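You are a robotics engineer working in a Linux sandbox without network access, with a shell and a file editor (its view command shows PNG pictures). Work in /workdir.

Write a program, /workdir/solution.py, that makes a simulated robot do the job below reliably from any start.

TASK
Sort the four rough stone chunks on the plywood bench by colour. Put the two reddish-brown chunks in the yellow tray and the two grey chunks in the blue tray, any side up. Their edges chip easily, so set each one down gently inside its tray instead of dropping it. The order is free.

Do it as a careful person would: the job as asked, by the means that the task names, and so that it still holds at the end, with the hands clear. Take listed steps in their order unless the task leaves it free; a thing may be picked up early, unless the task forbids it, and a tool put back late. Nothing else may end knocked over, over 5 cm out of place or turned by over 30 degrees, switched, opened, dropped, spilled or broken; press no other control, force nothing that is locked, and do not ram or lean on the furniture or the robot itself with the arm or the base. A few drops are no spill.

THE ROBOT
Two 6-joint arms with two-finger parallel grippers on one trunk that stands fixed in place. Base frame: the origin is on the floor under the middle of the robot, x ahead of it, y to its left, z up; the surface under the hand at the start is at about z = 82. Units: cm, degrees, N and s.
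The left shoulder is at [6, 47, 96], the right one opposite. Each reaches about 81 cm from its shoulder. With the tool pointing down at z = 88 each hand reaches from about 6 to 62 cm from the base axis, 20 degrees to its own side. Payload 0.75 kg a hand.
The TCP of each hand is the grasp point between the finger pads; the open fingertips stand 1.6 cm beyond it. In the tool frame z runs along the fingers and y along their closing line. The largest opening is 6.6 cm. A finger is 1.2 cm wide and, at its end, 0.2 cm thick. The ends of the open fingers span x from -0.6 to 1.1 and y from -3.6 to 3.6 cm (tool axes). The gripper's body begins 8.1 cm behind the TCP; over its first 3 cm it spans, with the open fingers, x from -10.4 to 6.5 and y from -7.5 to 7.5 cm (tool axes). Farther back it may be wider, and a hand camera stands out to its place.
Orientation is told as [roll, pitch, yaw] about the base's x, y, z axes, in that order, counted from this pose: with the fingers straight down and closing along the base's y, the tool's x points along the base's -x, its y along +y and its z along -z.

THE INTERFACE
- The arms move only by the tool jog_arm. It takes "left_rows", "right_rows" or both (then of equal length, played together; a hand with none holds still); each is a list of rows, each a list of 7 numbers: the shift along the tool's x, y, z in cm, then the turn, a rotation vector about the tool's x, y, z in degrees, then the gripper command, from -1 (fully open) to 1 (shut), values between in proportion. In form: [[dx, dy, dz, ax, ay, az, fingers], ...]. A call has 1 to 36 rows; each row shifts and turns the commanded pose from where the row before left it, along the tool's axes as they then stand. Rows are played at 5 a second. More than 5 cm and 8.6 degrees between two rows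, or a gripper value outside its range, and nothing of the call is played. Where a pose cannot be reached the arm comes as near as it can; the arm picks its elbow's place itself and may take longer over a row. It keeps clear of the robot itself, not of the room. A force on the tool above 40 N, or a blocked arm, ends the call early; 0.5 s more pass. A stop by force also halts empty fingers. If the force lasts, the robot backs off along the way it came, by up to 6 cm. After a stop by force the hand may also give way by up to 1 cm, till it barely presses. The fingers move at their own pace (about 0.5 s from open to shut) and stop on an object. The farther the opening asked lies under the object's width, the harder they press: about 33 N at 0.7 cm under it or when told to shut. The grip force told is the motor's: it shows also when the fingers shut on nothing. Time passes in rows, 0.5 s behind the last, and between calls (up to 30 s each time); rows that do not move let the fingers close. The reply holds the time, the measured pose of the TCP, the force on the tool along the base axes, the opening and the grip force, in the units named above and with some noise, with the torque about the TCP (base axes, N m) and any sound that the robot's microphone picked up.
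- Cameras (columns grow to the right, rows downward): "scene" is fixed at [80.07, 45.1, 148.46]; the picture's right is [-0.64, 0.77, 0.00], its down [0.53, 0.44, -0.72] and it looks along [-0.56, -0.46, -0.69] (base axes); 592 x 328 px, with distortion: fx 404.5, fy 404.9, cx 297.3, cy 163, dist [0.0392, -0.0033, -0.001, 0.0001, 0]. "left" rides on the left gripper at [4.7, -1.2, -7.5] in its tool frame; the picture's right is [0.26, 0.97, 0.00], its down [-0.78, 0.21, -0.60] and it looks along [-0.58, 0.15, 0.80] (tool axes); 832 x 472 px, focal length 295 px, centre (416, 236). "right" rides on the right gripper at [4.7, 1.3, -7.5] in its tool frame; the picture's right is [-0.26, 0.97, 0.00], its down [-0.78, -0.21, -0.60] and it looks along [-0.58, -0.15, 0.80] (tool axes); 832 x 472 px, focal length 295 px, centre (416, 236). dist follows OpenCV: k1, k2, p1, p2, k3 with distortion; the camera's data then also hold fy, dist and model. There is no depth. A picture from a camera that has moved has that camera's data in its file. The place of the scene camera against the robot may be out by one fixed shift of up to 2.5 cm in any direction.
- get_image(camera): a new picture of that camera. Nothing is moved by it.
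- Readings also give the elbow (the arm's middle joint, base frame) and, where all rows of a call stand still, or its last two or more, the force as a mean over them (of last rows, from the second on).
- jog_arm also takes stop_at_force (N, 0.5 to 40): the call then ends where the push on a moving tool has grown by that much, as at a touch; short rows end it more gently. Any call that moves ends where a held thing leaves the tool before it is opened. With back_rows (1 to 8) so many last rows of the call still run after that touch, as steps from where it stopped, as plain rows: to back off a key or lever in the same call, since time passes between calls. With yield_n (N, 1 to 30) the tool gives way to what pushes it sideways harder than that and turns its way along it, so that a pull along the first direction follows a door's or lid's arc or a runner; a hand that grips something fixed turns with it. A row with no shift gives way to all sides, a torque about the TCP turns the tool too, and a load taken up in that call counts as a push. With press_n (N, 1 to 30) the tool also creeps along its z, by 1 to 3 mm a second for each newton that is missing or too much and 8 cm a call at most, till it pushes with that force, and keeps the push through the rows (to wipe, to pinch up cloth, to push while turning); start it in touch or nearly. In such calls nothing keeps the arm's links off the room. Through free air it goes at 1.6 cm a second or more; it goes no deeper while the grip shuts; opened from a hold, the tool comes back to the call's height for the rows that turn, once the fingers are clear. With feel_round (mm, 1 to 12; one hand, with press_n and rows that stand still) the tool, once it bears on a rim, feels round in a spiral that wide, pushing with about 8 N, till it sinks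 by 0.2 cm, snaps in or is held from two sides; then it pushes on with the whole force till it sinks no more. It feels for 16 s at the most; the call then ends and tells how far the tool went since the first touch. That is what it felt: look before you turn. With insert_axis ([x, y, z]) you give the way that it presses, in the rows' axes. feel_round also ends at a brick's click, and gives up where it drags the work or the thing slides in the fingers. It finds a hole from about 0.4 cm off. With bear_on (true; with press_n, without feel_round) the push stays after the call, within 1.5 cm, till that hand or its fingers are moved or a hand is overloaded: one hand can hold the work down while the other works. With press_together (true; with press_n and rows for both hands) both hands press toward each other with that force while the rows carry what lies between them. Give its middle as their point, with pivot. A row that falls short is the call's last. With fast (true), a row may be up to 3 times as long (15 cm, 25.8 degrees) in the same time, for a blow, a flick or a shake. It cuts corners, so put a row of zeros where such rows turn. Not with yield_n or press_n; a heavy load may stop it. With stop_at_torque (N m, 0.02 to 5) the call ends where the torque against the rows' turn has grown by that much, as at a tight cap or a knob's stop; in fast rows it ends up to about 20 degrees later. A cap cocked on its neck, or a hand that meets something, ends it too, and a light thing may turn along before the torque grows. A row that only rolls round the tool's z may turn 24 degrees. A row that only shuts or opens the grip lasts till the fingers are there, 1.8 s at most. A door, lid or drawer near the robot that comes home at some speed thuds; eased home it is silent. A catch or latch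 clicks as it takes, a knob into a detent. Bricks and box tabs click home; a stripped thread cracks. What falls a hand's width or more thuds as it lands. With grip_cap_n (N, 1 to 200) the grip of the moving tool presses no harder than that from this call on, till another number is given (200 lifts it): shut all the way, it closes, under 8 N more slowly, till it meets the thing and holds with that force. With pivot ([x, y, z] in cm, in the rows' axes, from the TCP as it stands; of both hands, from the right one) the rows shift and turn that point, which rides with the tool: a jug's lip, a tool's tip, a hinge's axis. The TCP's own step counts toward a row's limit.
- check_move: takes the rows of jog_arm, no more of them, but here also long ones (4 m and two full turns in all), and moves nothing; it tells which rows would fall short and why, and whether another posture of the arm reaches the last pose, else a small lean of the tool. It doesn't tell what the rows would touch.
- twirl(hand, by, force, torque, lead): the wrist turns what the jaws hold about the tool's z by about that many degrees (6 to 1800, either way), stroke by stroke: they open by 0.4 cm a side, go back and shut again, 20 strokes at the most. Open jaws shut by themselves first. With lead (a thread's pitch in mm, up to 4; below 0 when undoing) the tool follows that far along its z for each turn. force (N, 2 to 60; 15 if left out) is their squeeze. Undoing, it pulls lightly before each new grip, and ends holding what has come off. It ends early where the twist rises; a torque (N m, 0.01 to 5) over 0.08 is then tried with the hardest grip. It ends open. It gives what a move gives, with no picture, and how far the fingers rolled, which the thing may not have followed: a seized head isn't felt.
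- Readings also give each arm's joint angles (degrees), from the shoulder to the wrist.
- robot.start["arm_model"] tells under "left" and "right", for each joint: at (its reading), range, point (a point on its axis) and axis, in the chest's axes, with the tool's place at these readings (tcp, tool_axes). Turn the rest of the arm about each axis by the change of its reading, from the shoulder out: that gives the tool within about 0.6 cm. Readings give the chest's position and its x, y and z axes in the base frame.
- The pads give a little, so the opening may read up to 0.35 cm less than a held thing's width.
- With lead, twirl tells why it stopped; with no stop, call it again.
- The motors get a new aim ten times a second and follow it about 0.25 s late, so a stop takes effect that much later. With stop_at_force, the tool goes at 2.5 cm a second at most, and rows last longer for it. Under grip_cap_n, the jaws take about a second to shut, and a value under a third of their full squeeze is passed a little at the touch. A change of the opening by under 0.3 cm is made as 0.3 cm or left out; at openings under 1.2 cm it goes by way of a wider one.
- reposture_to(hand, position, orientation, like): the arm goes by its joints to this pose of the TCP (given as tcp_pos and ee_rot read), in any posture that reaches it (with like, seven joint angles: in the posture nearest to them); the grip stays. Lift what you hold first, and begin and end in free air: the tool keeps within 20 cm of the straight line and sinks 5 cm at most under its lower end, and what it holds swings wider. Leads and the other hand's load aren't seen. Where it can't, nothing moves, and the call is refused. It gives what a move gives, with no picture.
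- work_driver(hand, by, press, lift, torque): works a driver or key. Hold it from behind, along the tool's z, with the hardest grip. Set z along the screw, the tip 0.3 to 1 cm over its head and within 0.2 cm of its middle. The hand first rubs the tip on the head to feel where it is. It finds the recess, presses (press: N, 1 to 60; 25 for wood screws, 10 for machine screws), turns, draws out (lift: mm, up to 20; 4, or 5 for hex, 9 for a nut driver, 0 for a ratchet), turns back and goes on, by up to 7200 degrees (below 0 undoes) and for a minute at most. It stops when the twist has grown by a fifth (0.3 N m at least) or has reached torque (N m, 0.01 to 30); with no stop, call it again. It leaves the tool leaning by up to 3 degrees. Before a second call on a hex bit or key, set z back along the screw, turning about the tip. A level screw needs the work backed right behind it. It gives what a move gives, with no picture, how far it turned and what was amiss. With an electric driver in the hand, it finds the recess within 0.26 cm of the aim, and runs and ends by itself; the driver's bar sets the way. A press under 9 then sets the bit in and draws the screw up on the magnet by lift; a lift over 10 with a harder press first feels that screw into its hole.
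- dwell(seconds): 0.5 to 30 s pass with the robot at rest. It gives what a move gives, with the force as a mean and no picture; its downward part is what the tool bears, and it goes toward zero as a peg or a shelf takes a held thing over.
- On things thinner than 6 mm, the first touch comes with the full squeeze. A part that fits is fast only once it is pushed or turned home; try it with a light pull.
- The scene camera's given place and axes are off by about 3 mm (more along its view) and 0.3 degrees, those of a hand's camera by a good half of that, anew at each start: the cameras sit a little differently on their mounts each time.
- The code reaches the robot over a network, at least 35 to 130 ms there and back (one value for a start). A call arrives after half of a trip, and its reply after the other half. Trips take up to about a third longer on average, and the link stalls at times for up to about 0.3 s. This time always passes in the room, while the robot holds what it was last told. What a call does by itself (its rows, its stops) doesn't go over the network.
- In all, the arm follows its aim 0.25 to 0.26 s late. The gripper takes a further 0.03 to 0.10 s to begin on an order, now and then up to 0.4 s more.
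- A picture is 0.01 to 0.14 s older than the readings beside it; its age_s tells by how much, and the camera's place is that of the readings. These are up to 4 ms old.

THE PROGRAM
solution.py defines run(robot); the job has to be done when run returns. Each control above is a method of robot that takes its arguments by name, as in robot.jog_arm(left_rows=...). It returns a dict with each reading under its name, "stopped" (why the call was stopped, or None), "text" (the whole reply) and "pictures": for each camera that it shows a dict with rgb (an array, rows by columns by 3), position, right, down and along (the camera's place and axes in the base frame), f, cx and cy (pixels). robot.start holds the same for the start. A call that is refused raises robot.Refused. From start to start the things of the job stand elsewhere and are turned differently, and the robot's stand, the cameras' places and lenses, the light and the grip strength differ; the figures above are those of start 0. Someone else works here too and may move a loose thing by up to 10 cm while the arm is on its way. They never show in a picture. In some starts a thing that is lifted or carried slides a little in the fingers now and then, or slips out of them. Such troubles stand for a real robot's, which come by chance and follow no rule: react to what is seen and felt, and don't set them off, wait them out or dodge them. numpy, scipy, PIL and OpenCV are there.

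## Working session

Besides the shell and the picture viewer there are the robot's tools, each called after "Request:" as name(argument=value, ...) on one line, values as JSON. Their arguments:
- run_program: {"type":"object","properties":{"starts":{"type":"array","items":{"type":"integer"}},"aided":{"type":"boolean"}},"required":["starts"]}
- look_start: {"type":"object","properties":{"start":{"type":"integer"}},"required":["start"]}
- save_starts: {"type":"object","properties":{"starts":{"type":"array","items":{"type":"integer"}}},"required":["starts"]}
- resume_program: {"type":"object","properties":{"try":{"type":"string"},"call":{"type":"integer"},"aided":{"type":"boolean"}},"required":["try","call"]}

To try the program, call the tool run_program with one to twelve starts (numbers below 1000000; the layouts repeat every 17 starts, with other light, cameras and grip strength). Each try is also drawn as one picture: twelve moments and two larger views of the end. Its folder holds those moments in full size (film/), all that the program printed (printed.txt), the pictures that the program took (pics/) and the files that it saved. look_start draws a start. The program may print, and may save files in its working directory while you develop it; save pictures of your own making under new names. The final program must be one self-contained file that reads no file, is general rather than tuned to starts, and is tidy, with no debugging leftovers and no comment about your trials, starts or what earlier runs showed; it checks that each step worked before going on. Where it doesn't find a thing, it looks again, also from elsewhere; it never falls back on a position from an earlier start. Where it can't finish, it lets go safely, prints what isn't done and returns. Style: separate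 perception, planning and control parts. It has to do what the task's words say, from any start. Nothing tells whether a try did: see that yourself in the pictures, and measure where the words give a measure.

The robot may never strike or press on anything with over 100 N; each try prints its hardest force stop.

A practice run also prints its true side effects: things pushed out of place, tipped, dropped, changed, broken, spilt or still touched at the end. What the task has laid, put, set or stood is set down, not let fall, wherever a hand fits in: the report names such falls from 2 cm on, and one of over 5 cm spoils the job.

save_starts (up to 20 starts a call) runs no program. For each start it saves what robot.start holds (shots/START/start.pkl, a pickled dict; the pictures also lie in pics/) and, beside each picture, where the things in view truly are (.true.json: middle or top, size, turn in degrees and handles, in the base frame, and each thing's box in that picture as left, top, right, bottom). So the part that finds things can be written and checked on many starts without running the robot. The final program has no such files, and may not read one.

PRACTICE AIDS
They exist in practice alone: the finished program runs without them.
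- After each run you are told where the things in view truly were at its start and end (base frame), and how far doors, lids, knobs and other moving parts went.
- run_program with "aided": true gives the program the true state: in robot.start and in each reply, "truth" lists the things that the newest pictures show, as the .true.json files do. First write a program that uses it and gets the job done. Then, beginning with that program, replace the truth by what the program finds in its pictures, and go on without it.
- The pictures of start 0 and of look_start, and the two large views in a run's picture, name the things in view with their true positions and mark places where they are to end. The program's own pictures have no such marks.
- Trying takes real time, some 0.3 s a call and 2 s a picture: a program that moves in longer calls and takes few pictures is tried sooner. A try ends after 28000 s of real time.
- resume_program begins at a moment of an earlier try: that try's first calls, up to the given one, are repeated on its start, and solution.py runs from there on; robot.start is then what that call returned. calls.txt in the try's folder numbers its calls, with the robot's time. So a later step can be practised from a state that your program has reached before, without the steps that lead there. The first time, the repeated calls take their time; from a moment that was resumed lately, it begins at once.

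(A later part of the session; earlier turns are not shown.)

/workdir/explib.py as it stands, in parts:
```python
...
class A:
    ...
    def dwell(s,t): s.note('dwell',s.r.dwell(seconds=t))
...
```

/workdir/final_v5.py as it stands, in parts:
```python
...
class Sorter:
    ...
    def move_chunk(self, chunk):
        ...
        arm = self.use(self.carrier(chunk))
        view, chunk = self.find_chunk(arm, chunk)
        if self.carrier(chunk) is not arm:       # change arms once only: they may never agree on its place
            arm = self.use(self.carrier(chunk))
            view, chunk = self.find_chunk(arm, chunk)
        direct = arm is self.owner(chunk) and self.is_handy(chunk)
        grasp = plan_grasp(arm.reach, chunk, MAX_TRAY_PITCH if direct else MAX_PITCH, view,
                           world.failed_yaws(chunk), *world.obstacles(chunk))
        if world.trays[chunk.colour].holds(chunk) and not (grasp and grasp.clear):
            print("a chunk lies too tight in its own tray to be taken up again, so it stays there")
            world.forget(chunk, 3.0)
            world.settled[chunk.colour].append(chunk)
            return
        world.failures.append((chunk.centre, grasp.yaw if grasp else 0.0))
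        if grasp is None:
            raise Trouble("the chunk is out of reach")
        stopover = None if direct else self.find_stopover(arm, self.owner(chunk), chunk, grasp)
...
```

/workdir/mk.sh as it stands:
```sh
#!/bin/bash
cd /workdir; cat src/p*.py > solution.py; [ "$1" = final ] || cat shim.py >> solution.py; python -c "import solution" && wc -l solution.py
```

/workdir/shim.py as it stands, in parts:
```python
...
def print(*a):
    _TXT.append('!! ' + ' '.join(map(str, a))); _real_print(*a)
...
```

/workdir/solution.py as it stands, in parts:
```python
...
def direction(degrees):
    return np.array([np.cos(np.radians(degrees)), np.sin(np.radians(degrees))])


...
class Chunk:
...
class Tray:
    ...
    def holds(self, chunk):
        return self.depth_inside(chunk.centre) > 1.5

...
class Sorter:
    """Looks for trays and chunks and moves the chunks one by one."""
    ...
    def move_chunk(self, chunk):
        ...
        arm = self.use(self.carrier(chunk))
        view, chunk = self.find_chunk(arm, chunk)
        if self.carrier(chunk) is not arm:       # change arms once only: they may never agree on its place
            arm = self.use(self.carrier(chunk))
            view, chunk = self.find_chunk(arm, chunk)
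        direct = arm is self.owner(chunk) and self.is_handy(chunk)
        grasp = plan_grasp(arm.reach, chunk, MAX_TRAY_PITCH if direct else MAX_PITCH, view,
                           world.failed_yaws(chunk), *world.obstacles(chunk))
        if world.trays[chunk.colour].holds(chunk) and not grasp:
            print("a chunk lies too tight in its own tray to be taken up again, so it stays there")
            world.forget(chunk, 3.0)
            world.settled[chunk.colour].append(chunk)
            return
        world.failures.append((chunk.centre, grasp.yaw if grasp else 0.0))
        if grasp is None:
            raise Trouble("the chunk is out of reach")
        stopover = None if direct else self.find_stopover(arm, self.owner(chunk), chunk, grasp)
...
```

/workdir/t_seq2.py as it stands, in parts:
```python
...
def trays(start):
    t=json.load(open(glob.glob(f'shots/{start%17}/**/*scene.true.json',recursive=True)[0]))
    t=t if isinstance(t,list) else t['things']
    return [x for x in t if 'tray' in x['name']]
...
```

```bash
cd /workdir && cat src/p1_perc.py
```

```text
# ======================================================================= perception

# Per colour of stone, relative to the plywood: the ranges of log(red / green) and of
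# log(blue / green), and how much the former and the log brightness may vary over one chunk.
STONE_LOOKS = {"red": ((0.13, 0.42), (-0.3, 0.3), 0.12, 0.47),
               "grey": ((-0.31, -0.1), (0.14, 0.52), 0.04, 0.36)}


@dataclass(eq=False)
class Chunk:
    colour: str
    centre: np.ndarray       # x, y
    shape: np.ndarray        # convex outline seen from above, about the centre
    pixel: np.ndarray        # the centre in the picture
    whole: bool              # not cut off by a finger or by the picture's edge
    in_tray: bool            # a tray's colour shows round it
    score: float             # how like a chunk's its outline is

    @property
    def outline(self):
        return self.centre + self.shape


@dataclass
class Tray:
    colour: str
    centre: np.ndarray       # x, y
    yaw: float               # heading from its near end to its far end

    def corners(self):
        signs = np.array([[1, 1], [-1, 1], [-1, -1], [1, -1]])
        return self.centre + signs * TRAY_SIZE[:2] / 2 @ flat_turn(self.yaw).T

    def depth_inside(self, points):
        """How far points lie inside the outer wall; below zero outside."""
        return np.min(TRAY_SIZE[:2] / 2 - np.abs((points - self.centre) @ flat_turn(self.yaw)), axis=-1)

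    def holds(self, chunk):
        return self.depth_inside(chunk.centre) > 1.5

    def is_near(self, other, shift, degrees):
        return distance(self.centre, other.centre) < shift and abs(nearest_half_turn(self.yaw - other.yaw, 0)) < degrees

    def carries(self, chunk, to):
        """The chunk as it lies once this tray has got to another place."""
        rotation = flat_turn(nearest_half_turn(to.yaw - self.yaw, 0))
        return replace(chunk, centre=to.centre + rotation @ (chunk.centre - self.centre),
                       shape=chunk.shape @ rotation.T)


class Camera:
    """Where a picture was taken from, and its lens."""

    def __init__(self, position, axes, lens):
        self.position, self.axes, self.lens = position, axes, lens

    @classmethod
    def of(cls, picture):
        axes = np.array([picture[key] for key in ("right", "down", "along")], float).T
        matrix = np.array([[picture["f"], 0, picture["cx"] - 0.5],
                           [0, picture.get("fy", picture["f"]), picture["cy"] - 0.5], [0, 0, 1]])
        distortion = np.array(picture.get("dist", np.zeros(5)), float)
        return cls(np.array(picture["position"], float), axes, (matrix, distortion))

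    def pixel_size(self, points):
        """The width of a pixel at these points."""
        return (points - self.position) @ self.axes[:, 2] / self.lens[0][0, 0]

    def project(self, points):
        matrix, (k1, k2, *_) = self.lens
        local = (points - self.position) @ self.axes
        flat = local[..., :2] / np.maximum(local[..., 2:], 0.2)
        r2 = np.minimum(np.sum(flat ** 2, axis=-1, keepdims=True), 2.0)
        return flat * (1 + k1 * r2 + k2 * r2 ** 2) * np.diag(matrix)[:2] + matrix[:2, 2]

    def on_plane(self, pixels, z):
        """The x, y where the sight lines through these pixels meet the height z."""
        flat = cv2.undistortPoints(np.asarray(pixels, float).reshape(-1, 1, 2), *self.lens)[:, 0]
        rays = np.c_[flat, np.ones(len(flat))] @ self.axes.T
        reach = (z - self.position[2]) / np.minimum(rays[:, 2:], -0.02)
        return (self.position[:2] + reach * rays[:, :2]).reshape(np.shape(pixels))


def log_colour(rgb, blur):
    """Per pixel: log of red over green, log of blue over green, log of green."""
    red, green, blue = cv2.split(np.log(cv2.GaussianBlur(rgb.astype(np.float32), (0, 0), blur) + 4))
    return cv2.merge([red - green, blue - green, green])


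def sample(image, pixels):
    """The image's values at the pixels; those outside it count as on its edge."""
    column, row = np.moveaxis(np.round(pixels).astype(int), -1, 0)
    return image[row.clip(0, image.shape[0] - 1), column.clip(0, image.shape[1] - 1)]


def disc(radius):
    return cv2.getStructuringElement(cv2.MORPH_ELLIPSE, (2 * radius + 1, 2 * radius + 1))


def grown(mask, radius):
    return cv2.dilate(mask.astype(np.uint8), disc(radius)) > 0


def without_specks(mask, radius):
    return cv2.morphologyEx(mask.astype(np.uint8), cv2.MORPH_OPEN, disc(radius)) > 0


def outer_contours(mask):
    contours, _ = cv2.findContours(mask.astype(np.uint8), cv2.RETR_CCOMP, cv2.CHAIN_APPROX_NONE)
    return [c[:, 0] for c in contours if cv2.contourArea(c, oriented=True) < -15]


def pushed_out(contour, pixels):
    outward = contour - contour.mean(axis=0)
    return contour + pixels * outward / np.linalg.norm(outward, axis=1, keepdims=True).clip(1)


def cut_at_waist(contour):
    """The two halves of an outline that is pinched in, as that of two touching chunks is."""
    depth = -distance_outside(convex_hull(contour).astype(float), contour)
    first = np.argmax(depth)
    contour, depth = np.roll(contour, -first, axis=0), np.roll(depth, -first)
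    others = np.arange(len(contour) // 4, 3 * len(contour) // 4)
    second = others[np.argmin(distance(contour[others], contour[0]) - depth[others])]
    return contour[:second], contour[second:]


def wood_tint(picture):
    """The plywood's colour in this camera: the commonest warm tint on the bench."""
    points = bench_grid(0.5)
    pixels = Camera.of(picture).project(at_height(points[points[:, 0] > 36], BENCH_Z))
    pixels = pixels[np.all((pixels > 0) & (pixels < picture["rgb"].shape[1::-1]), axis=1)]
    colours = sample(log_colour(picture["rgb"], 1.5), pixels)
    colours = colours[colours[:, 2] > np.percentile(colours[:, 2], 90) - 0.7, :2]
    colours = colours[(colours[:, 0] > 0.1) & (colours[:, 1] < -0.05) & (colours[:, 1] > -0.9)]
    tint = np.median(colours, axis=0)
    for _ in range(3):
        tint = np.median(colours[distance(colours, tint) < 0.2], axis=0)
    return tint


class View:
    """One picture, with its colours told relative to the plywood's."""

    def __init__(self, picture, tint, hand=None):
        """hand, for a camera that rides on one: its TCP, axes, gap and whether it holds a chunk."""
        self.read_camera = Camera.of(picture)
        self.pivot = hand[0] if hand else self.read_camera.position
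        self.grain = 2 if hand else 1
        colour = log_colour(picture["rgb"], 0.7 * self.grain)
        self.red, self.blue = colour[..., 0] - tint[0], colour[..., 1] - tint[1]
        self.light = colour[..., 2] - np.percentile(colour[..., 2], 85)
        self.woody = (np.abs(self.red + 0.4 * self.blue) < 0.09) & (np.abs(self.blue) < 0.3) & (self.light > -2.0)
        self.hidden = self._hand_mask(*hand) if hand else np.zeros(self.red.shape, bool)
        self.unsure = grown(self.hidden, 4)
        self.unsure[:3] = self.unsure[-3:] = self.unsure[:, :3] = self.unsure[:, -3:] = True
        self.trays = {colour: self._tray_mask(colour) for colour in TRAY_FOR.values()}

    def camera(self, skew=(0.0, 0.0), shift=0.0):
        """The camera, if the hand truly is turned by skew and moved by shift from its readings."""
        read, rotation = self.read_camera, lean(skew)
        return Camera(self.pivot + rotation @ (read.position - self.pivot) + shift, rotation @ read.axes, read.lens)

    def _silhouette(self, solids):
        mask = np.zeros(self.red.shape, np.uint8)
        for points in solids:
            cv2.fillConvexPoly(mask, convex_hull(self.read_camera.project(points)).astype(np.int32), 1)
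        return mask

    def _hand_mask(self, tcp, axes, gap, holding):
        cuts = [tcp + finger_corners(gap, side) @ axes.T for side in (1, -1)]
        fingers = self._silhouette(np.vstack(pair) for finger in cuts for pair in zip(finger, finger[1:]))
        mask = (cv2.erode(fingers, disc(8)) > 0) | (grown(fingers, 14) & (self.light < -1.3))
        if holding:
            ring = direction(np.arange(0, 360, 30)).T * [3.4, 3.0]
            load = np.vstack([at_height(ring, 0.3), at_height(0.8 * ring, -1.3)])
            mask |= self._silhouette([tcp + (PAD + load) @ axes.T]) > 0
        return mask

    def _tray_mask(self, colour):
        if colour == "yellow":
            limit = np.interp(self.light, [-2.0, -1.5, -0.5], [-0.48, -0.55, -0.19])    # shade deepens the wood's tint
            yellow = (self.blue + 0.5 * self.red < limit) & (self.red > -0.4) & (self.light > -2.2)
            return without_specks(yellow & ~self.hidden, self.grain)
        bluish = (self.blue - self.red > 0.36) & (self.red < -0.07) & (self.blue + self.red > -0.05) & ~self.hidden
        core = without_specks(bluish & (self.red < -0.26) & (self.blue > 0.46), self.grain)
        blurred_edge = grown(core, 2 * self.grain)
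        shaded_wall = grown(core, 8) & (self.light < -1.25)
        return without_specks(bluish & (blurred_edge | shaded_wall), self.grain)

    def clutter_distance(self, but=None):
        """Per pixel, the distance in pixels to anything but bare wood and the chunk `but`."""
        clutter = ~self.woody & ~self.unsure
        if but:
            solid = np.vstack([at_height(but.outline, CHUNK_Z + dz) for dz in (-0.8, 0.8)])
            clutter &= ~grown(self._silhouette([solid]), 5)
        return cv2.distanceTransform((~without_specks(clutter, 3)).astype(np.uint8), cv2.DIST_L2, 3).clip(0, 1e3)

    def _likeness(self, colour):
        """A map that is near zero on wood and trays, and about 0.25 on a chunk of this colour."""
        if colour == "red":
            likeness = self.red + 0.4 * np.minimum(self.blue, 0.15) - np.maximum(self.blue - 0.35, 0)
        else:
            likeness = 0.35 * self.blue - 0.7 * self.red
            likeness -= 3 * np.maximum(-0.29 - self.red, 0) + 3 * np.maximum(self.red + 0.03, 0) * (likeness > 0)
            likeness -= 0.5 * np.maximum(-1.5 - self.light, 0)
        return np.where(self.hidden, 0, np.clip(likeness, -0.1, 0.45)).astype(np.float32)

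    def wood_between(self, first, second):
        """Whether bare wood shows between two contours, so that they are not parts of one box."""
        line = np.linspace(first.mean(axis=0), second.mean(axis=0), 50)
        return np.mean(sample(self.woody & ~self.unsure, line)) > 0.07

    def stone_between_fingers(self, colour):
        """For a hand's view: whether this colour of stone fills the space round the TCP."""
        offsets = np.linspace(-0.8, 0.8, 7)
        pixels = self.read_camera.project(self.pivot + at_height(grid(offsets, offsets), 0))
        return np.mean(sample(self._likeness(colour), pixels) > 0.12) > 0.75

    def chunks(self, camera=None, known=None):
        """The sharp-edged, convex, evenly tinted patches of a chunk's size and colour.

        Where a chunk is known to lie, less is asked of its looks.
        """
        camera = camera or self.read_camera
        found = []
        for colour in TRAY_FOR:
            likeness = self._likeness(colour)
            for level in np.arange(0.06, 0.3, 0.025):
                for contour in outer_contours(without_specks(likeness > level, self.grain)):
                    area = polygon_area(camera.on_plane(contour, CHUNK_Z))
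                    parts = [contour] if 6 < area < 45 else []
                    parts += cut_at_waist(contour) if 24 < area < 60 else []
                    found += [self._as_chunk(colour, part, likeness, camera, known) for part in parts]
        kept = []
        for chunk in sorted(filter(None, found), key=lambda c: -c.score):
            if all(distance(chunk.centre, other.centre) > 2.8 for other in kept):
                kept.append(chunk)
        return kept

    def _as_chunk(self, colour, contour, likeness, camera, known):
        hull = convex_hull(contour)
        if polygon_area(hull) < 15:
            return None
        outline = camera.on_plane(hull, CHUNK_Z)
        centre = polygon_centre(outline)
        # An oblique view stretches the outline along the line of sight.
        sight = (centre - camera.position[:2]) / (camera.position[2] - CHUNK_Z)
        excess = (1 - 1 / np.sqrt(1 + 0.4 * sight @ sight)) / (sight @ sight + 1e-9)
        shape = (outline - centre) @ (np.eye(2) - excess * np.outer(sight, sight))
        short, long = sorted(cv2.minAreaRect(shape.astype(np.float32))[1])
        solidity = polygon_area(contour) / polygon_area(hull)
        right_size = 7.5 < polygon_area(shape) < 25 and short > 2.5 and long < 7
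        if not (in_work_area(centre) and right_size and solidity > 0.85):
            return None

        middle = polygon_centre(hull)
        body = np.vstack([middle + k * (contour - middle) for k in (0.2, 0.45, 0.7)])
        ring = middle + 1.4 * (contour - middle)
        ring = ring[~sample(self.unsure, ring)]
        on_wood = sample(self.woody, ring)
        in_tray = sample(self.trays["yellow"], ring) | sample(self.trays["blue"], ring)
        expected = known and known.colour == colour and distance(centre, known.centre) < 2.5
        stands_free = np.sum(on_wood | in_tray) >= 0.55 * len(ring)
        like_stone = stands_free and self._is_rough(colour, body, ring[on_wood])
        if not (self._has_tint(colour, body) and (expected or like_stone)):
            return None

        inner, outer = (sample(likeness, pushed_out(contour, step * self.grain)) for step in (-1.5, 1.5))
        sharpness = np.mean(np.clip(inner - outer, -0.1, 0.2)) * solidity ** 4
        if sharpness < (0.03 if expected else 0.05) * self.grain:
            return None
        return Chunk(colour, centre, shape, camera.project(at_height(centre, CHUNK_Z)),
                     whole=sample(self.unsure, contour).mean() < 0.04, in_tray=in_tray.sum() > 0.6 * len(ring),
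                     score=sharpness * np.exp(-((long - 4.7) / 3) ** 2 - ((short - 4.0) / 2) ** 2))

    def _has_tint(self, colour, body):
        red, blue = sample(self.red, body), sample(self.blue, body)
        reds, blues, spread, _ = STONE_LOOKS[colour]
        return reds[0] < np.median(red) < reds[1] and blues[0] < np.median(blue) < blues[1] and red.std() < spread

    def _is_rough(self, colour, body, wood):
        """Whether the pixels of body are faceted and matt, as stone is, and hardly brighter than the wood."""
        light = sample(self.light, body)
        limit = np.percentile(sample(self.light, wood), 75) + 0.08 if len(wood) > len(body) / 5 else np.inf
        return 0.022 < light.std() < STONE_LOOKS[colour][3] and np.median(light) < limit


def triangulate(sightings):
    """From (view, chunk) pairs taken at two heights: the hand's skew and the chunk's true centre.

    Only the right skew makes the sight lines meet on the bench. None if no likely skew does.
    """
    def centres(skew):
        return [view.camera(skew).on_plane(chunk.pixel, CHUNK_Z) for view, chunk in sightings]

    skew = least_squares(lambda skew: np.r_[np.subtract(*centres(skew)) / 0.15, skew / 4], np.zeros(2)).x
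    return (skew, centres(skew)[-1]) if np.linalg.norm(skew) < 11 else None
```

```bash
cd /workdir && cmp solution.py final_v5.py; rm -rf src_v5 && cp -r src src_v5 && cat > inj_r610.py <<'EOF'

# resume of 30610 after the slip: give the fresh World what the run knew
_init0 = Sorter.__init__
def _init1(self, robot):
    pics = {}
    for c in ('left', 'right', 'scene'):
        pics[c] = robot.get_image(camera=c)['pictures'][c]
    robot.start = dict(robot.start, pictures=pics)
    _init0(self, robot)
    w = self.world
    w.homes = {'red': Tray('yellow', np.array([46.1, 36.9]), 40.), 'grey': Tray('blue', np.array([50.8, -18.5]), 3.)}
    sq = direction(np.arange(0, 360, 30)).T * 2.2
    w.settled['grey'] = [Chunk('grey', np.array([54.0, -18.9]), sq, np.zeros(2), True, True, .1)]
    w.settled['red'] = [Chunk('red', np.array(p), sq, np.zeros(2), True, True, .1) for p in ([48.2, 38.2], [43.3, 33.5])]
    w.trays = dict(w.homes); w.lost = set(); w.located = {'red'}
    w.homes = {}
    w.loose = [Chunk('grey', np.array([46.0, -19.3]), sq, np.zeros(2), True, False, .1)]
    w.on_bench = [np.array(p) for p in ([40.4, -13.1], [44.7, 3.2], [52, 10.], [40, 20.])]
Sorter.__init__ = _init1
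EOF
./mk.sh && cat inj_r610.py >> solution.py && python3 - <<'EOF'
s=open('/workdir/solution.py').read()
old="if world.trays[chunk.colour].holds(chunk) and not (grasp and grasp.clear):"
assert old in s
s=s.replace(old,"if world.trays[chunk.colour].holds(chunk) and not grasp:")
open('/workdir/solution.py','w').write(s)
EOF
grep -n "and not grasp" solution.py
```

```text
1415 solution.py
1298:        if world.trays[chunk.colour].holds(chunk) and not grasp:
```

Request:
resume_program(try="041_start30610", call=220)

```text
start 30610: the program ran to its end; ended at 314 s after 75 calls; force stops 0; side effects: rock was dropped, not set down; picture: runs/042_start30610/film.png
truly, at the start (base frame, cm): rock sample middle [44.8, 9.2, 83.5], turned -80.0 degrees; parts tray middle [46.5, 36.5, 84.0], turned -139.0 degrees; rock sample middle [37.8, -4.9, 83.5], turned -93.0 degrees; parts tray middle [50.9, -18.6, 84.0], turned 3.0 degrees; rock sample middle [54.1, 14.1, 83.5], turned 0.0 degrees; rock sample middle [56.4, 8.0, 83.5], turned -2.0 degrees; blue servo horn middle [63.7, 35.3, 86.3], turned to -40.0 degrees (shut -80.0, open 80.0); battery cell middle [64.0, -13.2, 85.2], turned -70.0 degrees; circuit board middle [64.2, 18.8, 82.8], turned -92.0 degrees; servo middle [64.0, 36.8, 83.8], turned -86.0 degrees; red servo horn middle [64.3, 43.4, 86.3], turned to 50.0 degrees (shut -80.0, open 80.0); circuit board middle [64.2, -1.2, 82.8], turned -89.0 degrees; circuit board middle [64.2, 8.8, 82.8], turned -90.0 degrees; servo middle [64.0, 44.8, 83.8], turned -96.0 degrees; battery cell middle [64.0, -31.2, 85.2], turned -70.0 degrees; servo tester dial middle [75.0, 24.0, 88.2], turned to 0.0 degrees (shut 0.0, open 120.0)
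truly, at the end (base frame, cm): rock sample middle [48.2, 38.2, 83.9], turned 76.0 degrees; parts tray middle [46.1, 36.9, 84.0], turned -140.0 degrees; rock sample middle [46.5, -20.7, 83.9], turned 104.0 degrees; parts tray middle [49.5, -20.4, 84.0], turned 9.0 degrees; rock sample middle [43.3, 33.5, 83.9], turned 56.0 degrees; rock sample middle [52.9, -20.3, 83.9], turned -46.0 degrees; red servo horn middle [64.3, 43.4, 86.3], turned to 50.0 degrees (shut -80.0, open 80.0); servo middle [64.0, 44.8, 83.8], turned -96.0 degrees; iron lead middle [44.7, -72.1, 82.7]; battery cell middle [64.0, -31.2, 85.2], turned -70.0 degrees; soldering station switch middle [58.8, -64.0, 86.0], turned to -0.0 degrees (shut 0.0, open 24.0)
truly, parts that move: blue servo horn turns from -80 (shut) to 80 (open) degrees: -40 at the start, -40 to -40 on the way, -40 at the end; red servo horn turns from -80 (shut) to 80 (open) degrees: 50 at the start, 50 to 50 on the way, 50 at the end; servo tester dial turns from 0 (shut) to 120 (open) degrees: 0 at the start, 0 to 0 on the way, 0 at the end; board programmer flash key slides from 0 (shut) to 3 (open) mm: -0 at the start, -0 to -0 on the way, -0 at the end; soldering station switch turns from 0 (shut) to 24 (open) degrees: -0 at the start, -0 to -0 on the way, -0 at the end; cell tester contact arm turns from 0 (shut) to 110 (open) degrees: 110 at the start, 110 to 110 on the way, 110 at the end; cell tester test key slides from 0 (shut) to 3 (open) mm: -0 at the start, -0 to -0 on the way, -0 at the end; board programmer firmware dial turns from 0 (shut) to 120 (open) degrees: 0 at the start, 0 to 0 on the way, 0 at the end
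the chunk slipped out of the fingers
Done: 2 of 2 red chunks are known to lie in the yellow tray.
Done: 2 of 2 grey chunks are known to lie in the blue tray.
```

```bash
cd /workdir && cat runs/042_start30610/trace.txt | cut -c1-220; ls runs/042_start30610/pics
```

```text
  1 pic left
  2 pic right
  3 pic scene
>> inspect_tray [grey]
  4 t243.4 r n2 [46.57, -18.73, 99.45] [-0.2, 0.3, 3.1] lag [ 0.06 -0.01 -0.55] F [-1.2, -0.3, -0.9] gap 6.6 0.0 
  5 pic right
     fit_tray -> <blue [ 51.04 -18.08] 5> skew [ 0.65  1.1  -0.04] doubt 0.40 
     chunks -> [<grey [ 54.45 -18.34] w1 t1 s0.18 a18>, <grey [ 47.16 -20.25] w1 t1 s0.17 a17>] 
>> move_chunk [<grey [ 47.16 -20.25] w1 t1 s0.17 a17>]
  6 t245.3 r n5 [43.42, -22.55, 96.6] [0.0, 1.8, 32.7] lag [ 0.02  0.14 -1.4 ] F [16.8, 12.1, 2.7] gap 6.6 0.0 
  7 pic right
     chunks -> [<grey [ 47.13 -20.16] w1 t1 s0.18 a17>, <grey [ 54.47 -18.24] w1 t1 s0.16 a19>] 
     fit_tray -> <blue [ 51.13 -18.04] 6> skew [-0.18 -0.08 -0.  ] doubt 0.55 
     chunks -> [<grey [ 47.2  -20.17] w1 t1 s0.18 a18>, <grey [ 54.59 -18.24] w1 t1 s0.16 a19>] 
     plan_grasp -> <grasp yaw 9 p 0.0 r 0 w 4.32 o 5.42 clear False> 
  8 t247.4 r n4 [47.22, -20.17, 96.65] [-0.1, 0.2, 9.2] lag [-0.18 -0.03 -0.25] F [-18.4, -12.2, -5.5] gap 6.6 0.1 
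  9 pic right
     chunks -> [<grey [ 47.24 -20.44] w1 t1 s0.18 a17>, <grey [ 54.52 -18.53] w1 t1 s0.17 a19>] 
  10 t249.0 r n4 [47.34, -20.13, 89.82] [0.2, -0.1, 9.0] lag [-0.1   0.28  0.22] F [4.8, 3.5, 5.1] gap 6.6 0.0 
  11 pic right
     chunks -> [<grey [ 47.12 -20.47] w1 t1 s0.18 a17>, <grey [ 54.5  -18.57] w1 t1 s0.16 a20>] 
     triangulate -> [[-0.27  0.92], [ 47.02 -20.5 ]] 
>> feel_down [<[ 47.22 -20.47  84.  ] 9 [ 0.27 -0.92]>, [ 0.  0. -1.]]
  12 t250.3 r n2 [47.12, -20.42, 88.73] [-0.2, -0.3, 9.1] lag [-0.1   0.05 -0.87] F [7.5, 4.6, -0.4] gap 5.4 0.0 
  13 t251.1 r n1 [47.22, -20.4, 88.41] [0.0, -0.8, 9.1] lag [-0.    0.07 -0.19] F [6.5, 4.4, 4.6] gap 5.4 0.1 
  14 t251.9 r n1 [47.26, -20.35, 87.84] [0.2, -1.2, 9.1] lag [0.04 0.12 0.24] F [3.8, 2.8, 5.7] gap 5.4 0.0 
  15 t252.7 r n1 [47.29, -20.33, 86.83] [0.2, -1.3, 9.1] lag [0.07 0.14 0.23] F [4.0, 2.9, 6.0] gap 5.4 0.0 
  16 t253.5 r n1 [47.35, -20.19, 86.28] [0.6, -1.8, 9.1] lag [0.13 0.28 0.68] F [4.4, 3.6, 10.1] gap 5.37 0.1 
  17 t254.3 r n1 [47.28, -20.15, 85.19] [0.5, -1.4, 9.1] lag [0.06 0.32 0.48] F [3.5, 4.0, 7.3] gap 5.37 0.0 
  18 t255.1 r n1 [47.33, -20.16, 85.02] [0.5, -1.6, 9.1] lag [0.11 0.31 0.65] F [2.9, 3.8, 8.5] gap 5.37 0.0 
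  19 t255.9 r n1 [47.36, -20.15, 84.69] [0.5, -1.6, 9.1] lag [0.14 0.32 0.58] F [4.7, 4.0, 8.5] gap 5.37 0.1 
  20 t256.7 r n1 [47.35, -20.18, 84.37] [0.5, -1.6, 9.2] lag [0.13 0.29 0.51] F [4.1, 3.8, 8.1] gap 5.37 0.1 
     feel_down -> False 
  21 pic right
     fit_tray -> <blue [ 50.66 -18.83] 10> skew [ 1.67  2.65 -0.04] doubt 0.22 
  22 t258.4 r n2 [47.35, -20.19, 84.28] [0.6, -1.5, 9.2] lag [0.13 0.28 0.42] F [0.3, 1.2, 7.9] gap 4.35 33.1 
  23 t260.6 r n6 [47.1, -20.74, 91.44] [-0.7, 1.1, 9.0] lag [-0.12 -0.27 -2.06] F [9.2, 6.2, 3.2] gap 0.0 26.0 stopped in row 6 (right hand): the held thing left the tool; the commanded pose is now the measured one
!! the chunk slipped out of the fingers
>> inspect_tray [grey]
  24 t261.8 r n3 [46.93, -20.83, 92.4] [-1.2, 2.2, 9.0] lag [-0.17 -0.09 -1.1 ] F [-4.8, -3.4, -8.0] gap 0.0 25.6 
  25 t263.2 r n4 [46.91, -18.72, 99.04] [-0.8, 1.0, 5.9] lag [ 0.05 -0.26 -0.96] F [-7.0, -6.6, -8.4] gap 6.6 0.0 
  26 pic right
     fit_tray -> <blue [ 50.07 -19.52] 11> skew [ 0.05  1.3  -0.04] doubt 0.31 
     chunks -> [<grey [ 53.6  -19.39] w1 t1 s0.18 a18>, <grey [ 47.83 -22.61] w1 t1 s0.17 a18>] 
>> move_chunk [<grey [ 47.83 -22.61] w1 t1 s0.17 a18>]
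  27 t265.1 r n5 [43.78, -24.7, 97.18] [0.0, 0.9, 30.4] lag [-0.18  0.16 -0.82] F [17.5, 11.1, 3.3] gap 6.6 0.0 
  28 pic right
     chunks -> [<grey [ 47.9  -22.41] w1 t1 s0.18 a18>, <grey [ 53.73 -19.16] w1 t1 s0.16 a19>] 
     fit_tray -> <blue [ 50.74 -19.42] 11> skew [-0.62 -1.17  0.01] doubt 0.55 
     chunks -> [<grey [ 48.29 -22.53] w1 t1 s0.18 a18>, <grey [ 54.24 -19.2 ] w1 t1 s0.16 a19>] 
     plan_grasp -> <grasp yaw 78 p 0.0 r 0 w 5.07 o 6.17 clear False> 
  29 t267.9 r n7 [48.18, -22.35, 97.33] [-0.5, -0.4, 78.1] lag [-0.15 -0.02  0.43] F [-17.9, -10.2, -6.1] gap 6.6 0.1 
  30 pic right
     chunks -> [<grey [ 47.85 -22.48] w1 t1 s0.17 a18>, <grey [ 53.61 -19.23] w1 t1 s0.17 a18>] 
  31 t269.5 r n4 [48.15, -22.33, 90.56] [-0.8, -0.8, 78.1] lag [ 0.26 -0.04  0.96] F [4.5, 2.0, 6.6] gap 6.6 0.0 
  32 pic right
     chunks -> [<grey [ 53.36 -19.06] w0 t1 s0.17 a17>, <grey [ 47.7  -22.48] w1 t1 s0.14 a18>] 
     triangulate -> [[0.06 1.19], [ 47.56 -22.46]] 
>> feel_down [<[ 47.6  -22.27  84.  ] 78 [-0.06 -1.19]>, [ 0.  0. -1.]]
  33 t270.7 r n2 [47.73, -22.36, 89.62] [-1.0, -0.2, 78.0] lag [ 0.13 -0.09  0.02] F [12.3, 6.1, 3.2] gap 6.18 0.0 
  34 t271.5 r n1 [47.75, -22.22, 89.21] [-1.5, -0.6, 78.0] lag [0.15 0.05 0.61] F [6.5, 2.7, 4.0] gap 6.18 0.0 
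  35 t272.3 r n1 [47.69, -22.22, 88.64] [-1.8, -0.9, 78.0] lag [0.09 0.05 1.04] F [4.1, 1.6, 6.4] gap 6.18 0.0 
  36 t273.1 r n1 [47.81, -22.16, 87.53] [-1.8, -0.9, 78.0] lag [0.21 0.11 0.93] F [4.8, 1.5, 5.8] gap 6.18 0.1 
  37 t273.9 r n1 [47.83, -22.17, 86.45] [-1.8, -0.9, 78.1] lag [0.23 0.1  0.85] F [4.0, 2.2, 6.0] gap 6.18 0.0 
  38 t274.6 r n1 [47.77, -22.17, 85.58] [-1.8, -0.9, 78.0] lag [0.17 0.1  0.95] F [3.9, 1.9, 6.6] gap 6.18 0.1 
  39 t275.4 r n1 [47.84, -22.08, 85.03] [-1.9, -1.0, 78.1] lag [0.24 0.19 0.94] F [4.3, 3.0, 6.7] gap 6.18 0.0 
  40 t276.2 r n1 [47.89, -21.96, 84.77] [-1.9, -1.0, 78.1] lag [0.29 0.31 0.95] F [4.3, 1.8, 6.3] gap 6.18 0.1 
  41 t277.0 r n1 [47.92, -21.92, 84.71] [-2.1, -1.2, 78.2] lag [0.32 0.35 1.14] F [5.0, 2.2, 8.1] gap 6.18 0.0 
  42 t277.8 r n1 [47.93, -21.91, 84.6] [-2.2, -1.2, 78.2] lag [0.33 0.36 1.28] F [1.8, 0.8, 8.3] gap 6.15 0.0 
  43 t278.6 r n1 [47.99, -21.86, 84.48] [-2.3, -1.4, 78.2] lag [0.39 0.41 1.41] F [1.2, 1.1, 8.7] gap 6.15 0.0 
  44 t279.4 r n1 [48.09, -21.82, 84.34] [-2.4, -1.5, 78.2] lag [0.49 0.45 1.52] F [2.5, 2.2, 9.3] gap 6.15 0.0 
     feel_down -> False 
  45 pic right
     fit_tray -> <blue [ 49.93 -19.19] 11> skew [ 1.1   1.58 -0.01] doubt 0.20 
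  46 t281.5 r n2 [48.04, -21.86, 84.18] [-2.4, -1.3, 78.3] lag [0.44 0.41 1.36] F [-8.0, -4.0, 7.2] gap 4.86 32.9 
  47 t283.5 r n7 [47.4, -22.29, 92.03] [0.0, 1.0, 78.2] lag [-0.2  -0.02 -1.47] F [-2.8, 0.4, -9.6] gap 4.86 32.7 
>> put_in_tray [., <grey [ 48.29 -22.53] w1 t1 s0.18 a18>, <grasp yaw 78 p 0.0 r 0 w 5.07 o 6.17 clear False>, 1.78]
  48 t286.1 r n10 [45.5, -20.68, 95.01] [-0.9, 1.8, 11.6] lag [-0.04 -0.21 -1.49] F [-0.2, -1.3, -10.4] gap 4.86 33.1 
  49 pic right
     fit_tray -> <blue [ 49.62 -20.15] 12> skew [-0.24  1.48  0.  ] doubt 0.64 
  50 t287.7 r n3 [45.83, -20.88, 91.76] [0.3, -0.5, 12.2] lag [0.15 0.12 0.76] F [2.2, 3.2, 5.2] gap 4.86 33.1 
  51 pic right
     fit_tray -> <blue [ 49.78 -20.11] 12> skew [ 0.16  0.95 -0.06] doubt 0.25 (0.6s)
     plan_set_down -> [[ 46.85 -20.74], 12.07] (0.7s)
>> feel_down [<[ 47.04 -20.69  84.18] 12 [-0.16 -0.95]>, [ 0.  0. -1.]]
  52 t290.1 r n2 [46.86, -20.65, 91.26] [0.1, -1.1, 12.2] lag [-0.18  0.04  0.26] F [-17.5, -10.4, -4.0] gap 4.86 33.6 
  53 t290.9 r n1 [47.05, -20.53, 90.85] [0.2, -1.5, 12.2] lag [0.01 0.16 0.85] F [2.7, 2.7, 5.6] gap 4.86 32.4 
  54 t291.7 r n1 [47.1, -20.51, 89.79] [0.3, -1.6, 12.2] lag [0.06 0.18 0.79] F [3.6, 2.3, 5.3] gap 4.86 32.8 
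  55 t292.5 r n1 [47.12, -20.51, 88.77] [0.2, -1.5, 12.2] lag [0.08 0.18 0.77] F [3.2, 2.3, 5.1] gap 4.86 32.6 
  56 t293.3 r n1 [47.21, -20.46, 87.78] [0.3, -1.6, 12.2] lag [0.17 0.23 0.78] F [3.2, 3.5, 4.8] gap 4.86 32.8 
  57 t294.1 r n1 [47.17, -20.5, 86.77] [0.2, -1.5, 12.2] lag [0.13 0.19 0.77] F [4.3, 1.8, 4.6] gap 4.86 32.8 
  58 t294.9 r n1 [47.2, -20.46, 85.78] [0.2, -1.5, 12.2] lag [0.16 0.23 0.78] F [3.9, 2.7, 4.2] gap 4.86 32.8 
  59 t295.6 r n1 [47.23, -20.46, 85.3] [0.3, -1.6, 12.2] lag [0.19 0.23 0.85] F [3.5, 3.0, 5.2] gap 4.86 32.6 
  60 t296.4 r n1 [47.21, -20.47, 84.97] [0.3, -1.6, 12.2] lag [0.17 0.22 0.83] F [3.0, 2.1, 4.4] gap 4.86 33.2 
  61 t297.2 r n1 [47.19, -20.47, 84.7] [0.2, -1.5, 12.2] lag [0.15 0.22 0.81] F [4.3, 3.2, 5.9] gap 4.86 32.9 
  62 t298.0 r n1 [47.19, -20.45, 84.39] [0.2, -1.4, 12.2] lag [0.15 0.24 0.75] F [2.2, 0.9, 3.5] gap 4.86 32.6 
  63 t298.8 r n1 [47.24, -20.45, 84.21] [0.2, -1.5, 12.2] lag [0.2  0.24 0.82] F [2.6, 2.1, 6.6] gap 4.86 32.6 
  64 t299.6 r n1 [47.29, -20.44, 84.17] [0.2, -1.7, 12.2] lag [0.25 0.25 1.03] F [6.1, 4.3, 12.8] gap 4.86 32.8 
  65 t300.4 r n1 [47.33, -20.42, 84.17] [0.3, -1.9, 12.2] lag [0.29 0.27 1.28] F [3.9, 3.0, 13.8] gap 4.86 32.9 
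  66 t301.2 r n1 [47.34, -20.42, 84.17] [0.3, -1.9, 12.2] lag [0.3  0.27 0.68] F [3.4, 3.1, 7.1] gap 4.86 32.5 
     feel_down -> True 
  67 pic right
     fit_tray -> <blue [ 49.69 -20.16] 12> skew [ 0.4   1.88 -0.  ] doubt 0.15 
  68 t302.9 r n2 [47.24, -20.5, 84.18] [0.1, -1.6, 12.2] lag [0.2  0.19 0.69] F [-4.3, -2.7, 2.5] gap 5.97 0.1 
  69 t304.9 r n7 [46.9, -20.71, 92.12] [-0.8, 0.7, 12.2] lag [-0.14 -0.02 -1.38] F [-1.5, -1.4, -8.5] gap 5.97 0.1 
>> inspect_tray [grey]
  70 t306.3 r n4 [45.63, -21.13, 98.68] [-0.5, 1.4, 12.1] lag [ 0.05 -0.12 -1.32] F [-1.6, -1.3, -8.8] gap 6.57 0.0 
  71 pic right
     fit_tray -> <blue [ 49.79 -19.95] 12> skew [ 0.52  0.86 -0.  ] doubt 0.36 
     chunks -> [<grey [ 53.29 -19.69] w1 t1 s0.17 a19>, <grey [ 46.72 -20.28] w1 t1 s0.16 a19>] 
>> inspect_tray [red]
  72 t309.6 r n11 [30.35, -42.06, 106.0] [0.4, 0.0, 0.2] lag [0.35 0.24 0.  ] F [11.2, 4.1, 5.3] gap 6.57 0.1 
  73 t311.5 l n7 [42.57, 34.21, 99.95] [0.2, -0.1, 39.9] lag [-0.26  0.06 -0.05] F [-10.8, 4.3, -2.5] gap 6.57 0.0 
  74 pic left
     fit_tray -> <yellow [46.25 36.32] 39> skew [3.66 0.43 0.03] doubt 0.38 
     chunks -> [<red [48.34 37.76] w1 t1 s0.18 a16>, <red [43.33 32.88] w1 t1 s0.15 a16>] 
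  75 t314.0 l n7 [30.31, 42.07, 105.74] [0.2, 0.4, 0.1] lag [ 0.31 -0.23 -0.26] F [10.4, -3.6, 4.4] gap 6.57 0.0 
!! Done: 2 of 2 red chunks are known to lie in the yellow tray.
!! Done: 2 of 2 grey chunks are known to lie in the blue tray.
254_left.json
254_left.png
255_right.json
255_right.png
256_scene.json
256_scene.png
258_right.json
258_right.png
260_right.json
260_right.png
262_right.json
262_right.png
264_right.json
264_right.png
275_right.json
275_right.png
280_right.json
280_right.png
282_right.json
282_right.png
284_right.json
284_right.png
287_right.json
287_right.png
300_right.json
300_right.png
305_right.json
305_right.png
307_right.json
307_right.png
324_right.json
324_right.png
328_right.json
328_right.png
331_left.json
331_left.png
```

```bash
cd /workdir && cp solution.py dev_r610.py && cat > solution.py <<'EOF'
def run(robot):
    s = robot.start
    print({k: v for k, v in s.items() if k.startswith('right') or k in ('stopped', 'time_s', 'text')})
    robot.dwell(seconds=1)
EOF
```

```text
(no output)
```

Request:
resume_program(try="041_start30610", call=213)

```text
start 30610: the program ran to its end; ended at 234 s after 1 calls; force stops 0; side effects: none; picture: runs/043_start30610/film.png
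truly, at the start (base frame, cm): rock sample middle [44.8, 9.2, 83.5], turned -80.0 degrees; parts tray middle [46.5, 36.5, 84.0], turned -139.0 degrees; rock sample middle [37.8, -4.9, 83.5], turned -93.0 degrees; parts tray middle [50.9, -18.6, 84.0], turned 3.0 degrees; rock sample middle [54.1, 14.1, 83.5], turned 0.0 degrees; rock sample middle [56.4, 8.0, 83.5], turned -2.0 degrees; blue servo horn middle [63.7, 35.3, 86.3], turned to -40.0 degrees (shut -80.0, open 80.0); battery cell middle [64.0, -13.2, 85.2], turned -70.0 degrees; circuit board middle [64.2, 18.8, 82.8], turned -92.0 degrees; servo middle [64.0, 36.8, 83.8], turned -86.0 degrees; red servo horn middle [64.3, 43.4, 86.3], turned to 50.0 degrees (shut -80.0, open 80.0); circuit board middle [64.2, -1.2, 82.8], turned -89.0 degrees; circuit board middle [64.2, 8.8, 82.8], turned -90.0 degrees; servo middle [64.0, 44.8, 83.8], turned -96.0 degrees; battery cell middle [64.0, -31.2, 85.2], turned -70.0 degrees; servo tester dial middle [75.0, 24.0, 88.2], turned to 0.0 degrees (shut 0.0, open 120.0)
truly, at the end (base frame, cm): rock sample middle [48.2, 38.2, 83.9], turned 76.0 degrees; parts tray middle [46.1, 36.9, 84.0], turned -140.0 degrees; rock sample middle [39.9, -13.6, 83.5], turned -97.0 degrees; parts tray middle [50.9, -18.6, 84.0], turned 3.0 degrees; rock sample middle [43.3, 33.5, 83.9], turned 56.0 degrees; rock sample middle [54.4, -19.3, 83.9], turned -56.0 degrees; battery cell middle [64.0, -13.2, 85.2], turned -70.0 degrees; circuit board middle [64.2, -1.2, 82.8], turned -89.0 degrees; battery cell middle [64.0, -31.2, 85.2], turned -70.0 degrees; circuit board middle [64.2, 8.8, 82.8], turned -90.0 degrees; board programmer flash key middle [74.2, -7.5, 86.5], slid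 to -0.0 (shut 0.0, open 0.3); cell tester test key middle [75.2, -28.0, 86.7], slid to -0.0 (shut 0.0, open 0.3); cell tester contact arm middle [77.4, -20.0, 93.5], turned to 110.0 degrees (shut 0.0, open 110.0); red servo horn middle [64.3, 43.4, 86.3], turned to 50.0 degrees (shut -80.0, open 80.0); blue servo horn middle [63.7, 35.3, 86.3], turned to -40.0 degrees (shut -80.0, open 80.0); board programmer firmware dial middle [79.2, -5.6, 87.2], turned to 0.0 degrees (shut 0.0, open 120.0)
truly, parts that move: blue servo horn turns from -80 (shut) to 80 (open) degrees: -40 at the start, -40 to -40 on the way, -40 at the end; red servo horn turns from -80 (shut) to 80 (open) degrees: 50 at the start, 50 to 50 on the way, 50 at the end; servo tester dial turns from 0 (shut) to 120 (open) degrees: 0 at the start, 0 to 0 on the way, 0 at the end; board programmer flash key slides from 0 (shut) to 3 (open) mm: -0 at the start, -0 to -0 on the way, -0 at the end; soldering station switch turns from 0 (shut) to 24 (open) degrees: -0 at the start, -0 to -0 on the way, -0 at the end; cell tester contact arm turns from 0 (shut) to 110 (open) degrees: 110 at the start, 110 to 110 on the way, 110 at the end; cell tester test key slides from 0 (shut) to 3 (open) mm: -0 at the start, -0 to -0 on the way, -0 at the end; board programmer firmware dial turns from 0 (shut) to 120 (open) degrees: 0 at the start, 0 to 0 on the way, 0 at the end
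{'stopped': None, 'text': 'taken', 'time_s': 232.2, 'right_tcp_pos': [40.15, -13.61, 83.98], 'right_ee_rot': [1.9, -1.1, -33.4], 'right_ft_force': [3.7, 3.2, 6.5], 'right_torque': [-0.22, 0.31, -0.05], 'right_finger_gap': 6.6, 'right_gripper_force': 0.0, 'right_joint angles': [44.7, 31.6, 0.0, 87.3, -0.8, 59.1, 78.4], 'right_elbow': [20.81, -32.4, 118.4]}
```

Request:
resume_program(try="041_start30610", call=219)

```text
start 30610: the program ran to its end; ended at 242 s after 1 calls; force stops 0; side effects: rock is still touched; picture: runs/044_start30610/film.png
truly, at the start (base frame, cm): rock sample middle [44.8, 9.2, 83.5], turned -80.0 degrees; parts tray middle [46.5, 36.5, 84.0], turned -139.0 degrees; rock sample middle [37.8, -4.9, 83.5], turned -93.0 degrees; parts tray middle [50.9, -18.6, 84.0], turned 3.0 degrees; rock sample middle [54.1, 14.1, 83.5], turned 0.0 degrees; rock sample middle [56.4, 8.0, 83.5], turned -2.0 degrees; blue servo horn middle [63.7, 35.3, 86.3], turned to -40.0 degrees (shut -80.0, open 80.0); battery cell middle [64.0, -13.2, 85.2], turned -70.0 degrees; circuit board middle [64.2, 18.8, 82.8], turned -92.0 degrees; servo middle [64.0, 36.8, 83.8], turned -86.0 degrees; red servo horn middle [64.3, 43.4, 86.3], turned to 50.0 degrees (shut -80.0, open 80.0); circuit board middle [64.2, -1.2, 82.8], turned -89.0 degrees; circuit board middle [64.2, 8.8, 82.8], turned -90.0 degrees; servo middle [64.0, 44.8, 83.8], turned -96.0 degrees; battery cell middle [64.0, -31.2, 85.2], turned -70.0 degrees; servo tester dial middle [75.0, 24.0, 88.2], turned to 0.0 degrees (shut 0.0, open 120.0)
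truly, at the end (base frame, cm): rock sample middle [48.2, 38.2, 83.9], turned 76.0 degrees; parts tray middle [46.1, 36.9, 84.0], turned -140.0 degrees; rock sample middle [45.5, -18.6, 102.3], turned -58.0 degrees; parts tray middle [50.9, -18.6, 84.0], turned 3.0 degrees; rock sample middle [43.3, 33.5, 83.9], turned 56.0 degrees; rock sample middle [54.4, -19.3, 83.9], turned -56.0 degrees; battery cell middle [64.0, -13.2, 85.2], turned -70.0 degrees; battery cell middle [64.0, -31.2, 85.2], turned -70.0 degrees; circuit board middle [64.2, -1.2, 82.8], turned -89.0 degrees; cell tester contact arm middle [77.4, -20.0, 93.5], turned to 110.0 degrees (shut 0.0, open 110.0); board programmer flash key middle [74.2, -7.5, 86.5], slid to -0.0 (shut 0.0, open 0.3); cell tester test key middle [75.2, -28.0, 86.7], slid to -0.0 (shut 0.0, open 0.3); circuit board middle [64.2, 8.8, 82.8], turned -90.0 degrees; board programmer firmware dial middle [79.2, -5.6, 87.2], turned to 0.0 degrees (shut 0.0, open 120.0); red servo horn middle [64.3, 43.4, 86.3], turned to 50.0 degrees (shut -80.0, open 80.0); blue servo horn middle [63.7, 35.3, 86.3], turned to -40.0 degrees (shut -80.0, open 80.0)
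truly, parts that move: blue servo horn turns from -80 (shut) to 80 (open) degrees: -40 at the start, -40 to -40 on the way, -40 at the end; red servo horn turns from -80 (shut) to 80 (open) degrees: 50 at the start, 50 to 50 on the way, 50 at the end; servo tester dial turns from 0 (shut) to 120 (open) degrees: 0 at the start, 0 to 0 on the way, 0 at the end; board programmer flash key slides from 0 (shut) to 3 (open) mm: -0 at the start, -0 to -0 on the way, -0 at the end; cell tester test key slides from 0 (shut) to 3 (open) mm: -0 at the start, -0 to -0 on the way, -0 at the end; cell tester contact arm turns from 0 (shut) to 110 (open) degrees: 110 at the start, 110 to 110 on the way, 110 at the end; board programmer firmware dial turns from 0 (shut) to 120 (open) degrees: 0 at the start, 0 to 0 on the way, 0 at the end; board programmer safety lid turns from 0 (shut) to 100 (open) degrees: -0 at the start, -0 to -0 on the way, -0 at the end
{'stopped': None, 'text': "time_s: 240.5\nleft_tcp_pos: [29.95, 42.39, 105.99]\nleft_ee_rot: [-0.6, 0.0, 0.0]\nleft_ft_force: [1.8, -0.4, -0.3]\nleft_torque: [0.01, 0.03, 0.04]\nleft_finger_gap: 6.57\nleft_gripper_force: 0.0\nleft_joint angles: [10.4, -21.8, 0.0, 112.0, 0.6, 89.7, 10.4]\nleft_elbow: [0.48, 47.99, 126.1]\nright_tcp_pos: [45.78, -18.63, 102.69]\nright_ee_rot: [-0.6, 1.4, 5.6]\nright_ft_force: [-4.7, -3.5, -11.2]\nright_torque: [0.14, -0.36, -0.04]\nright_finger_gap: 4.95\nright_gripper_force: 33.1\nright_joint angles: [35.4, 28.6, 0.0, 55.4, 0.2, 97.6, 29.7]\nright_elbow: [22.0, -35.68, 119.51]\nright joints allow a turn about the tool's z of: [140.0, -200.0]\nchest position: [0.0, 0.0, 96.0]\nchest axes: [[1.0, 0.0, 0.0], [0.0, 1.0, 0.0], [0.0, 0.0, 1.0]]", 'time_s': 240.5, 'right_tcp_pos': [45.78, -18.63, 102.69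], 'right_ee_rot': [-0.6, 1.4, 5.6], 'right_ft_force': [-4.7, -3.5, -11.2], 'right_torque': [0.14, -0.36, -0.04], 'right_finger_gap': 4.95, 'right_gripper_force': 33.1, 'right_joint angles': [35.4, 28.6, 0.0, 55.4, 0.2, 97.6, 29.7], 'right_elbow': [22.0, -35.68, 119.51], "right joints allow a turn about the tool's z of": [140.0, -200.0]}
```

```bash
cd /workdir && cp final_v5.py solution.py && cat t_one.py && cat t_wall.py | head -40; cat runs/041_start30610/pics/250_right.json | head -40
```

```text
import sys,json,numpy as np,cv2,final_v2 as S
from PIL import Image
np.set_printoptions(precision=2,suppress=True,linewidth=200)
RT={'right':(np.array([[-0.26,0.97,0],[-0.78,-0.21,-0.6],[-0.58,-0.15,0.8]]).T,[4.7,1.3,-7.5]),'left':(np.array([[0.26,0.97,0],[-0.78,0.21,-0.6],[-0.58,0.15,0.8]]).T,[4.7,-1.2,-7.5])}
def load(p):
    d=json.load(open(p+'.json')); d['rgb']=np.array(Image.open(p+'.png').convert('RGB')); return d
def view(d,n,gap=4.0,holding=True):
    h=n.split('_')[1]; pic=load(d+n); cam=S.Camera.of(pic); axes=cam.axes@np.linalg.inv(RT[h][0])
    u,_,vt=np.linalg.svd(axes); axes=u@vt
    v=S.View(pic,S.wood_tint(load(d+'000_'+h)),(cam.position-axes@RT[h][1],axes,gap,holding)); v.rgb=pic['rgb']; return v
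if __name__=='__main__':
    d='runs/027_start10200/pics/'
    V=[view(d,n) for n in ('135_right','137_right','139_right')]
    exp=S.Tray('blue',np.array([45.8,-8.1]),88.)
    for k in (1,2,3):
        f=S.fit_tray(V[:k],'blue',exp); print(k,f and (f.tray,f.skew,f.doubt))
    ims=[]
    for v in V:
        im=v.rgb.copy(); im2=im.copy(); im2[v.trays['blue']]=(0,255,255); im2[v.hidden]//=2
        b=S.tray_border(v,'blue',exp.centre)
        if b:
            for p in b[0]: cv2.circle(im,tuple(map(int,p)),2,(255,0,0),-1)
        print(b and (len(b[0]),b[1]))
        ims.append(np.hstack([im,im2]))
    Image.fromarray(np.vstack(ims)).resize((1040,885)).save('v_one.png')
import sys,glob,json,os,re,pickle,numpy as np,t_one,final_v4 as S
from multiprocessing import Pool
t_one.S=S
def trays_of(layout):
    th=[t for c in ('scene','left','right') for t in json.load(open(f'shots/{layout}/pics/000_{c}.true.json'))['things'] if t['name']=='parts tray']
    out=[]
    for t in th:
        if all(np.linalg.norm(np.array(t['centre'][:2])-o[0])>1 for o in out): out.append((np.array(t['centre'][:2]),t['yaw']))
    return out
def job(d):
    rng=np.random.default_rng(1); res=[]
    layout=int(d.split('start')[1].strip('/'))%17
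    T=trays_of(layout)
    for p in sorted(glob.glob(d+'pics/*.json')):
        n=os.path.basename(p)[:-5]
        if 'true' in n or 'scene' in n or n.startswith('000'): continue
        pic=json.load(open(p))
        if pic['position'][2]>93.5: continue
        h=n.split('_')[1]; cam=np.array([pic[k] for k in('right','down','along')]).T; axes=cam@np.linalg.inv(t_one.RT[h][0]); tcp=pic['position']-axes@t_one.RT[h][1]
        if tcp[2]>85: continue
        for c,yaw in T:
            true=S.Tray('x',c,yaw); dep=true.depth_inside(tcp[:2])
            if not -6<dep<0: continue
            v=t_one.view(d+'pics/',n,6.4,False)
            tips=tcp+np.vstack([S.finger_corners(6.4,s)[0] for s in(1,-1)])@axes.T
            r0=S.clearance(tips,tcp[:2],[true],[]).min(); got=[]
            for col in('yellow','blue'):
                f=S.fit_tray([v],col,S.Tray(col,c+rng.normal(0,.7,2),yaw+rng.normal(0,3)))
                if f and np.linalg.norm(f.tray.centre-c)<12: got.append((col,round(float(S.clearance(tips,tcp[:2],[f.tray],[]).min()),2),round(float(f.doubt),1),round(float(np.linalg.norm(f.tray.centre-c)),1)))
            res.append((d,n,round(float(dep),1),round(float(r0),2),got))
    return res
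if __name__=='__main__':
    ds=[d for d in sorted(glob.glob('runs/*/')) if 16<=int(d[5:8])<=33 and os.path.exists(d+'pics/000_left.png') and int(d[5:8]) not in (20,21,22,23,24,25,26,30)]
    with Pool(2) as P: R=[r for rs in P.map(job,ds) for r in rs]
    pickle.dump(R,open('wall.pkl','wb'))
    print(len(R),'fits',sum(bool(r[4]) for r in R))
    for r in sorted(R,key=lambda r:min([g[1] for g in r[4]]+[r[3]]))[:45]: print(r)
{"position": [41.3, -17.62, 102.66], "right": [0.1595, 0.9872, -0.01], "down": [0.8021, -0.1237, 0.5841], "along": [0.5754, -0.1013, -0.8115], "f": 294.9, "cx": 416.0, "cy": 236.0, "age_s": 0.028}
```

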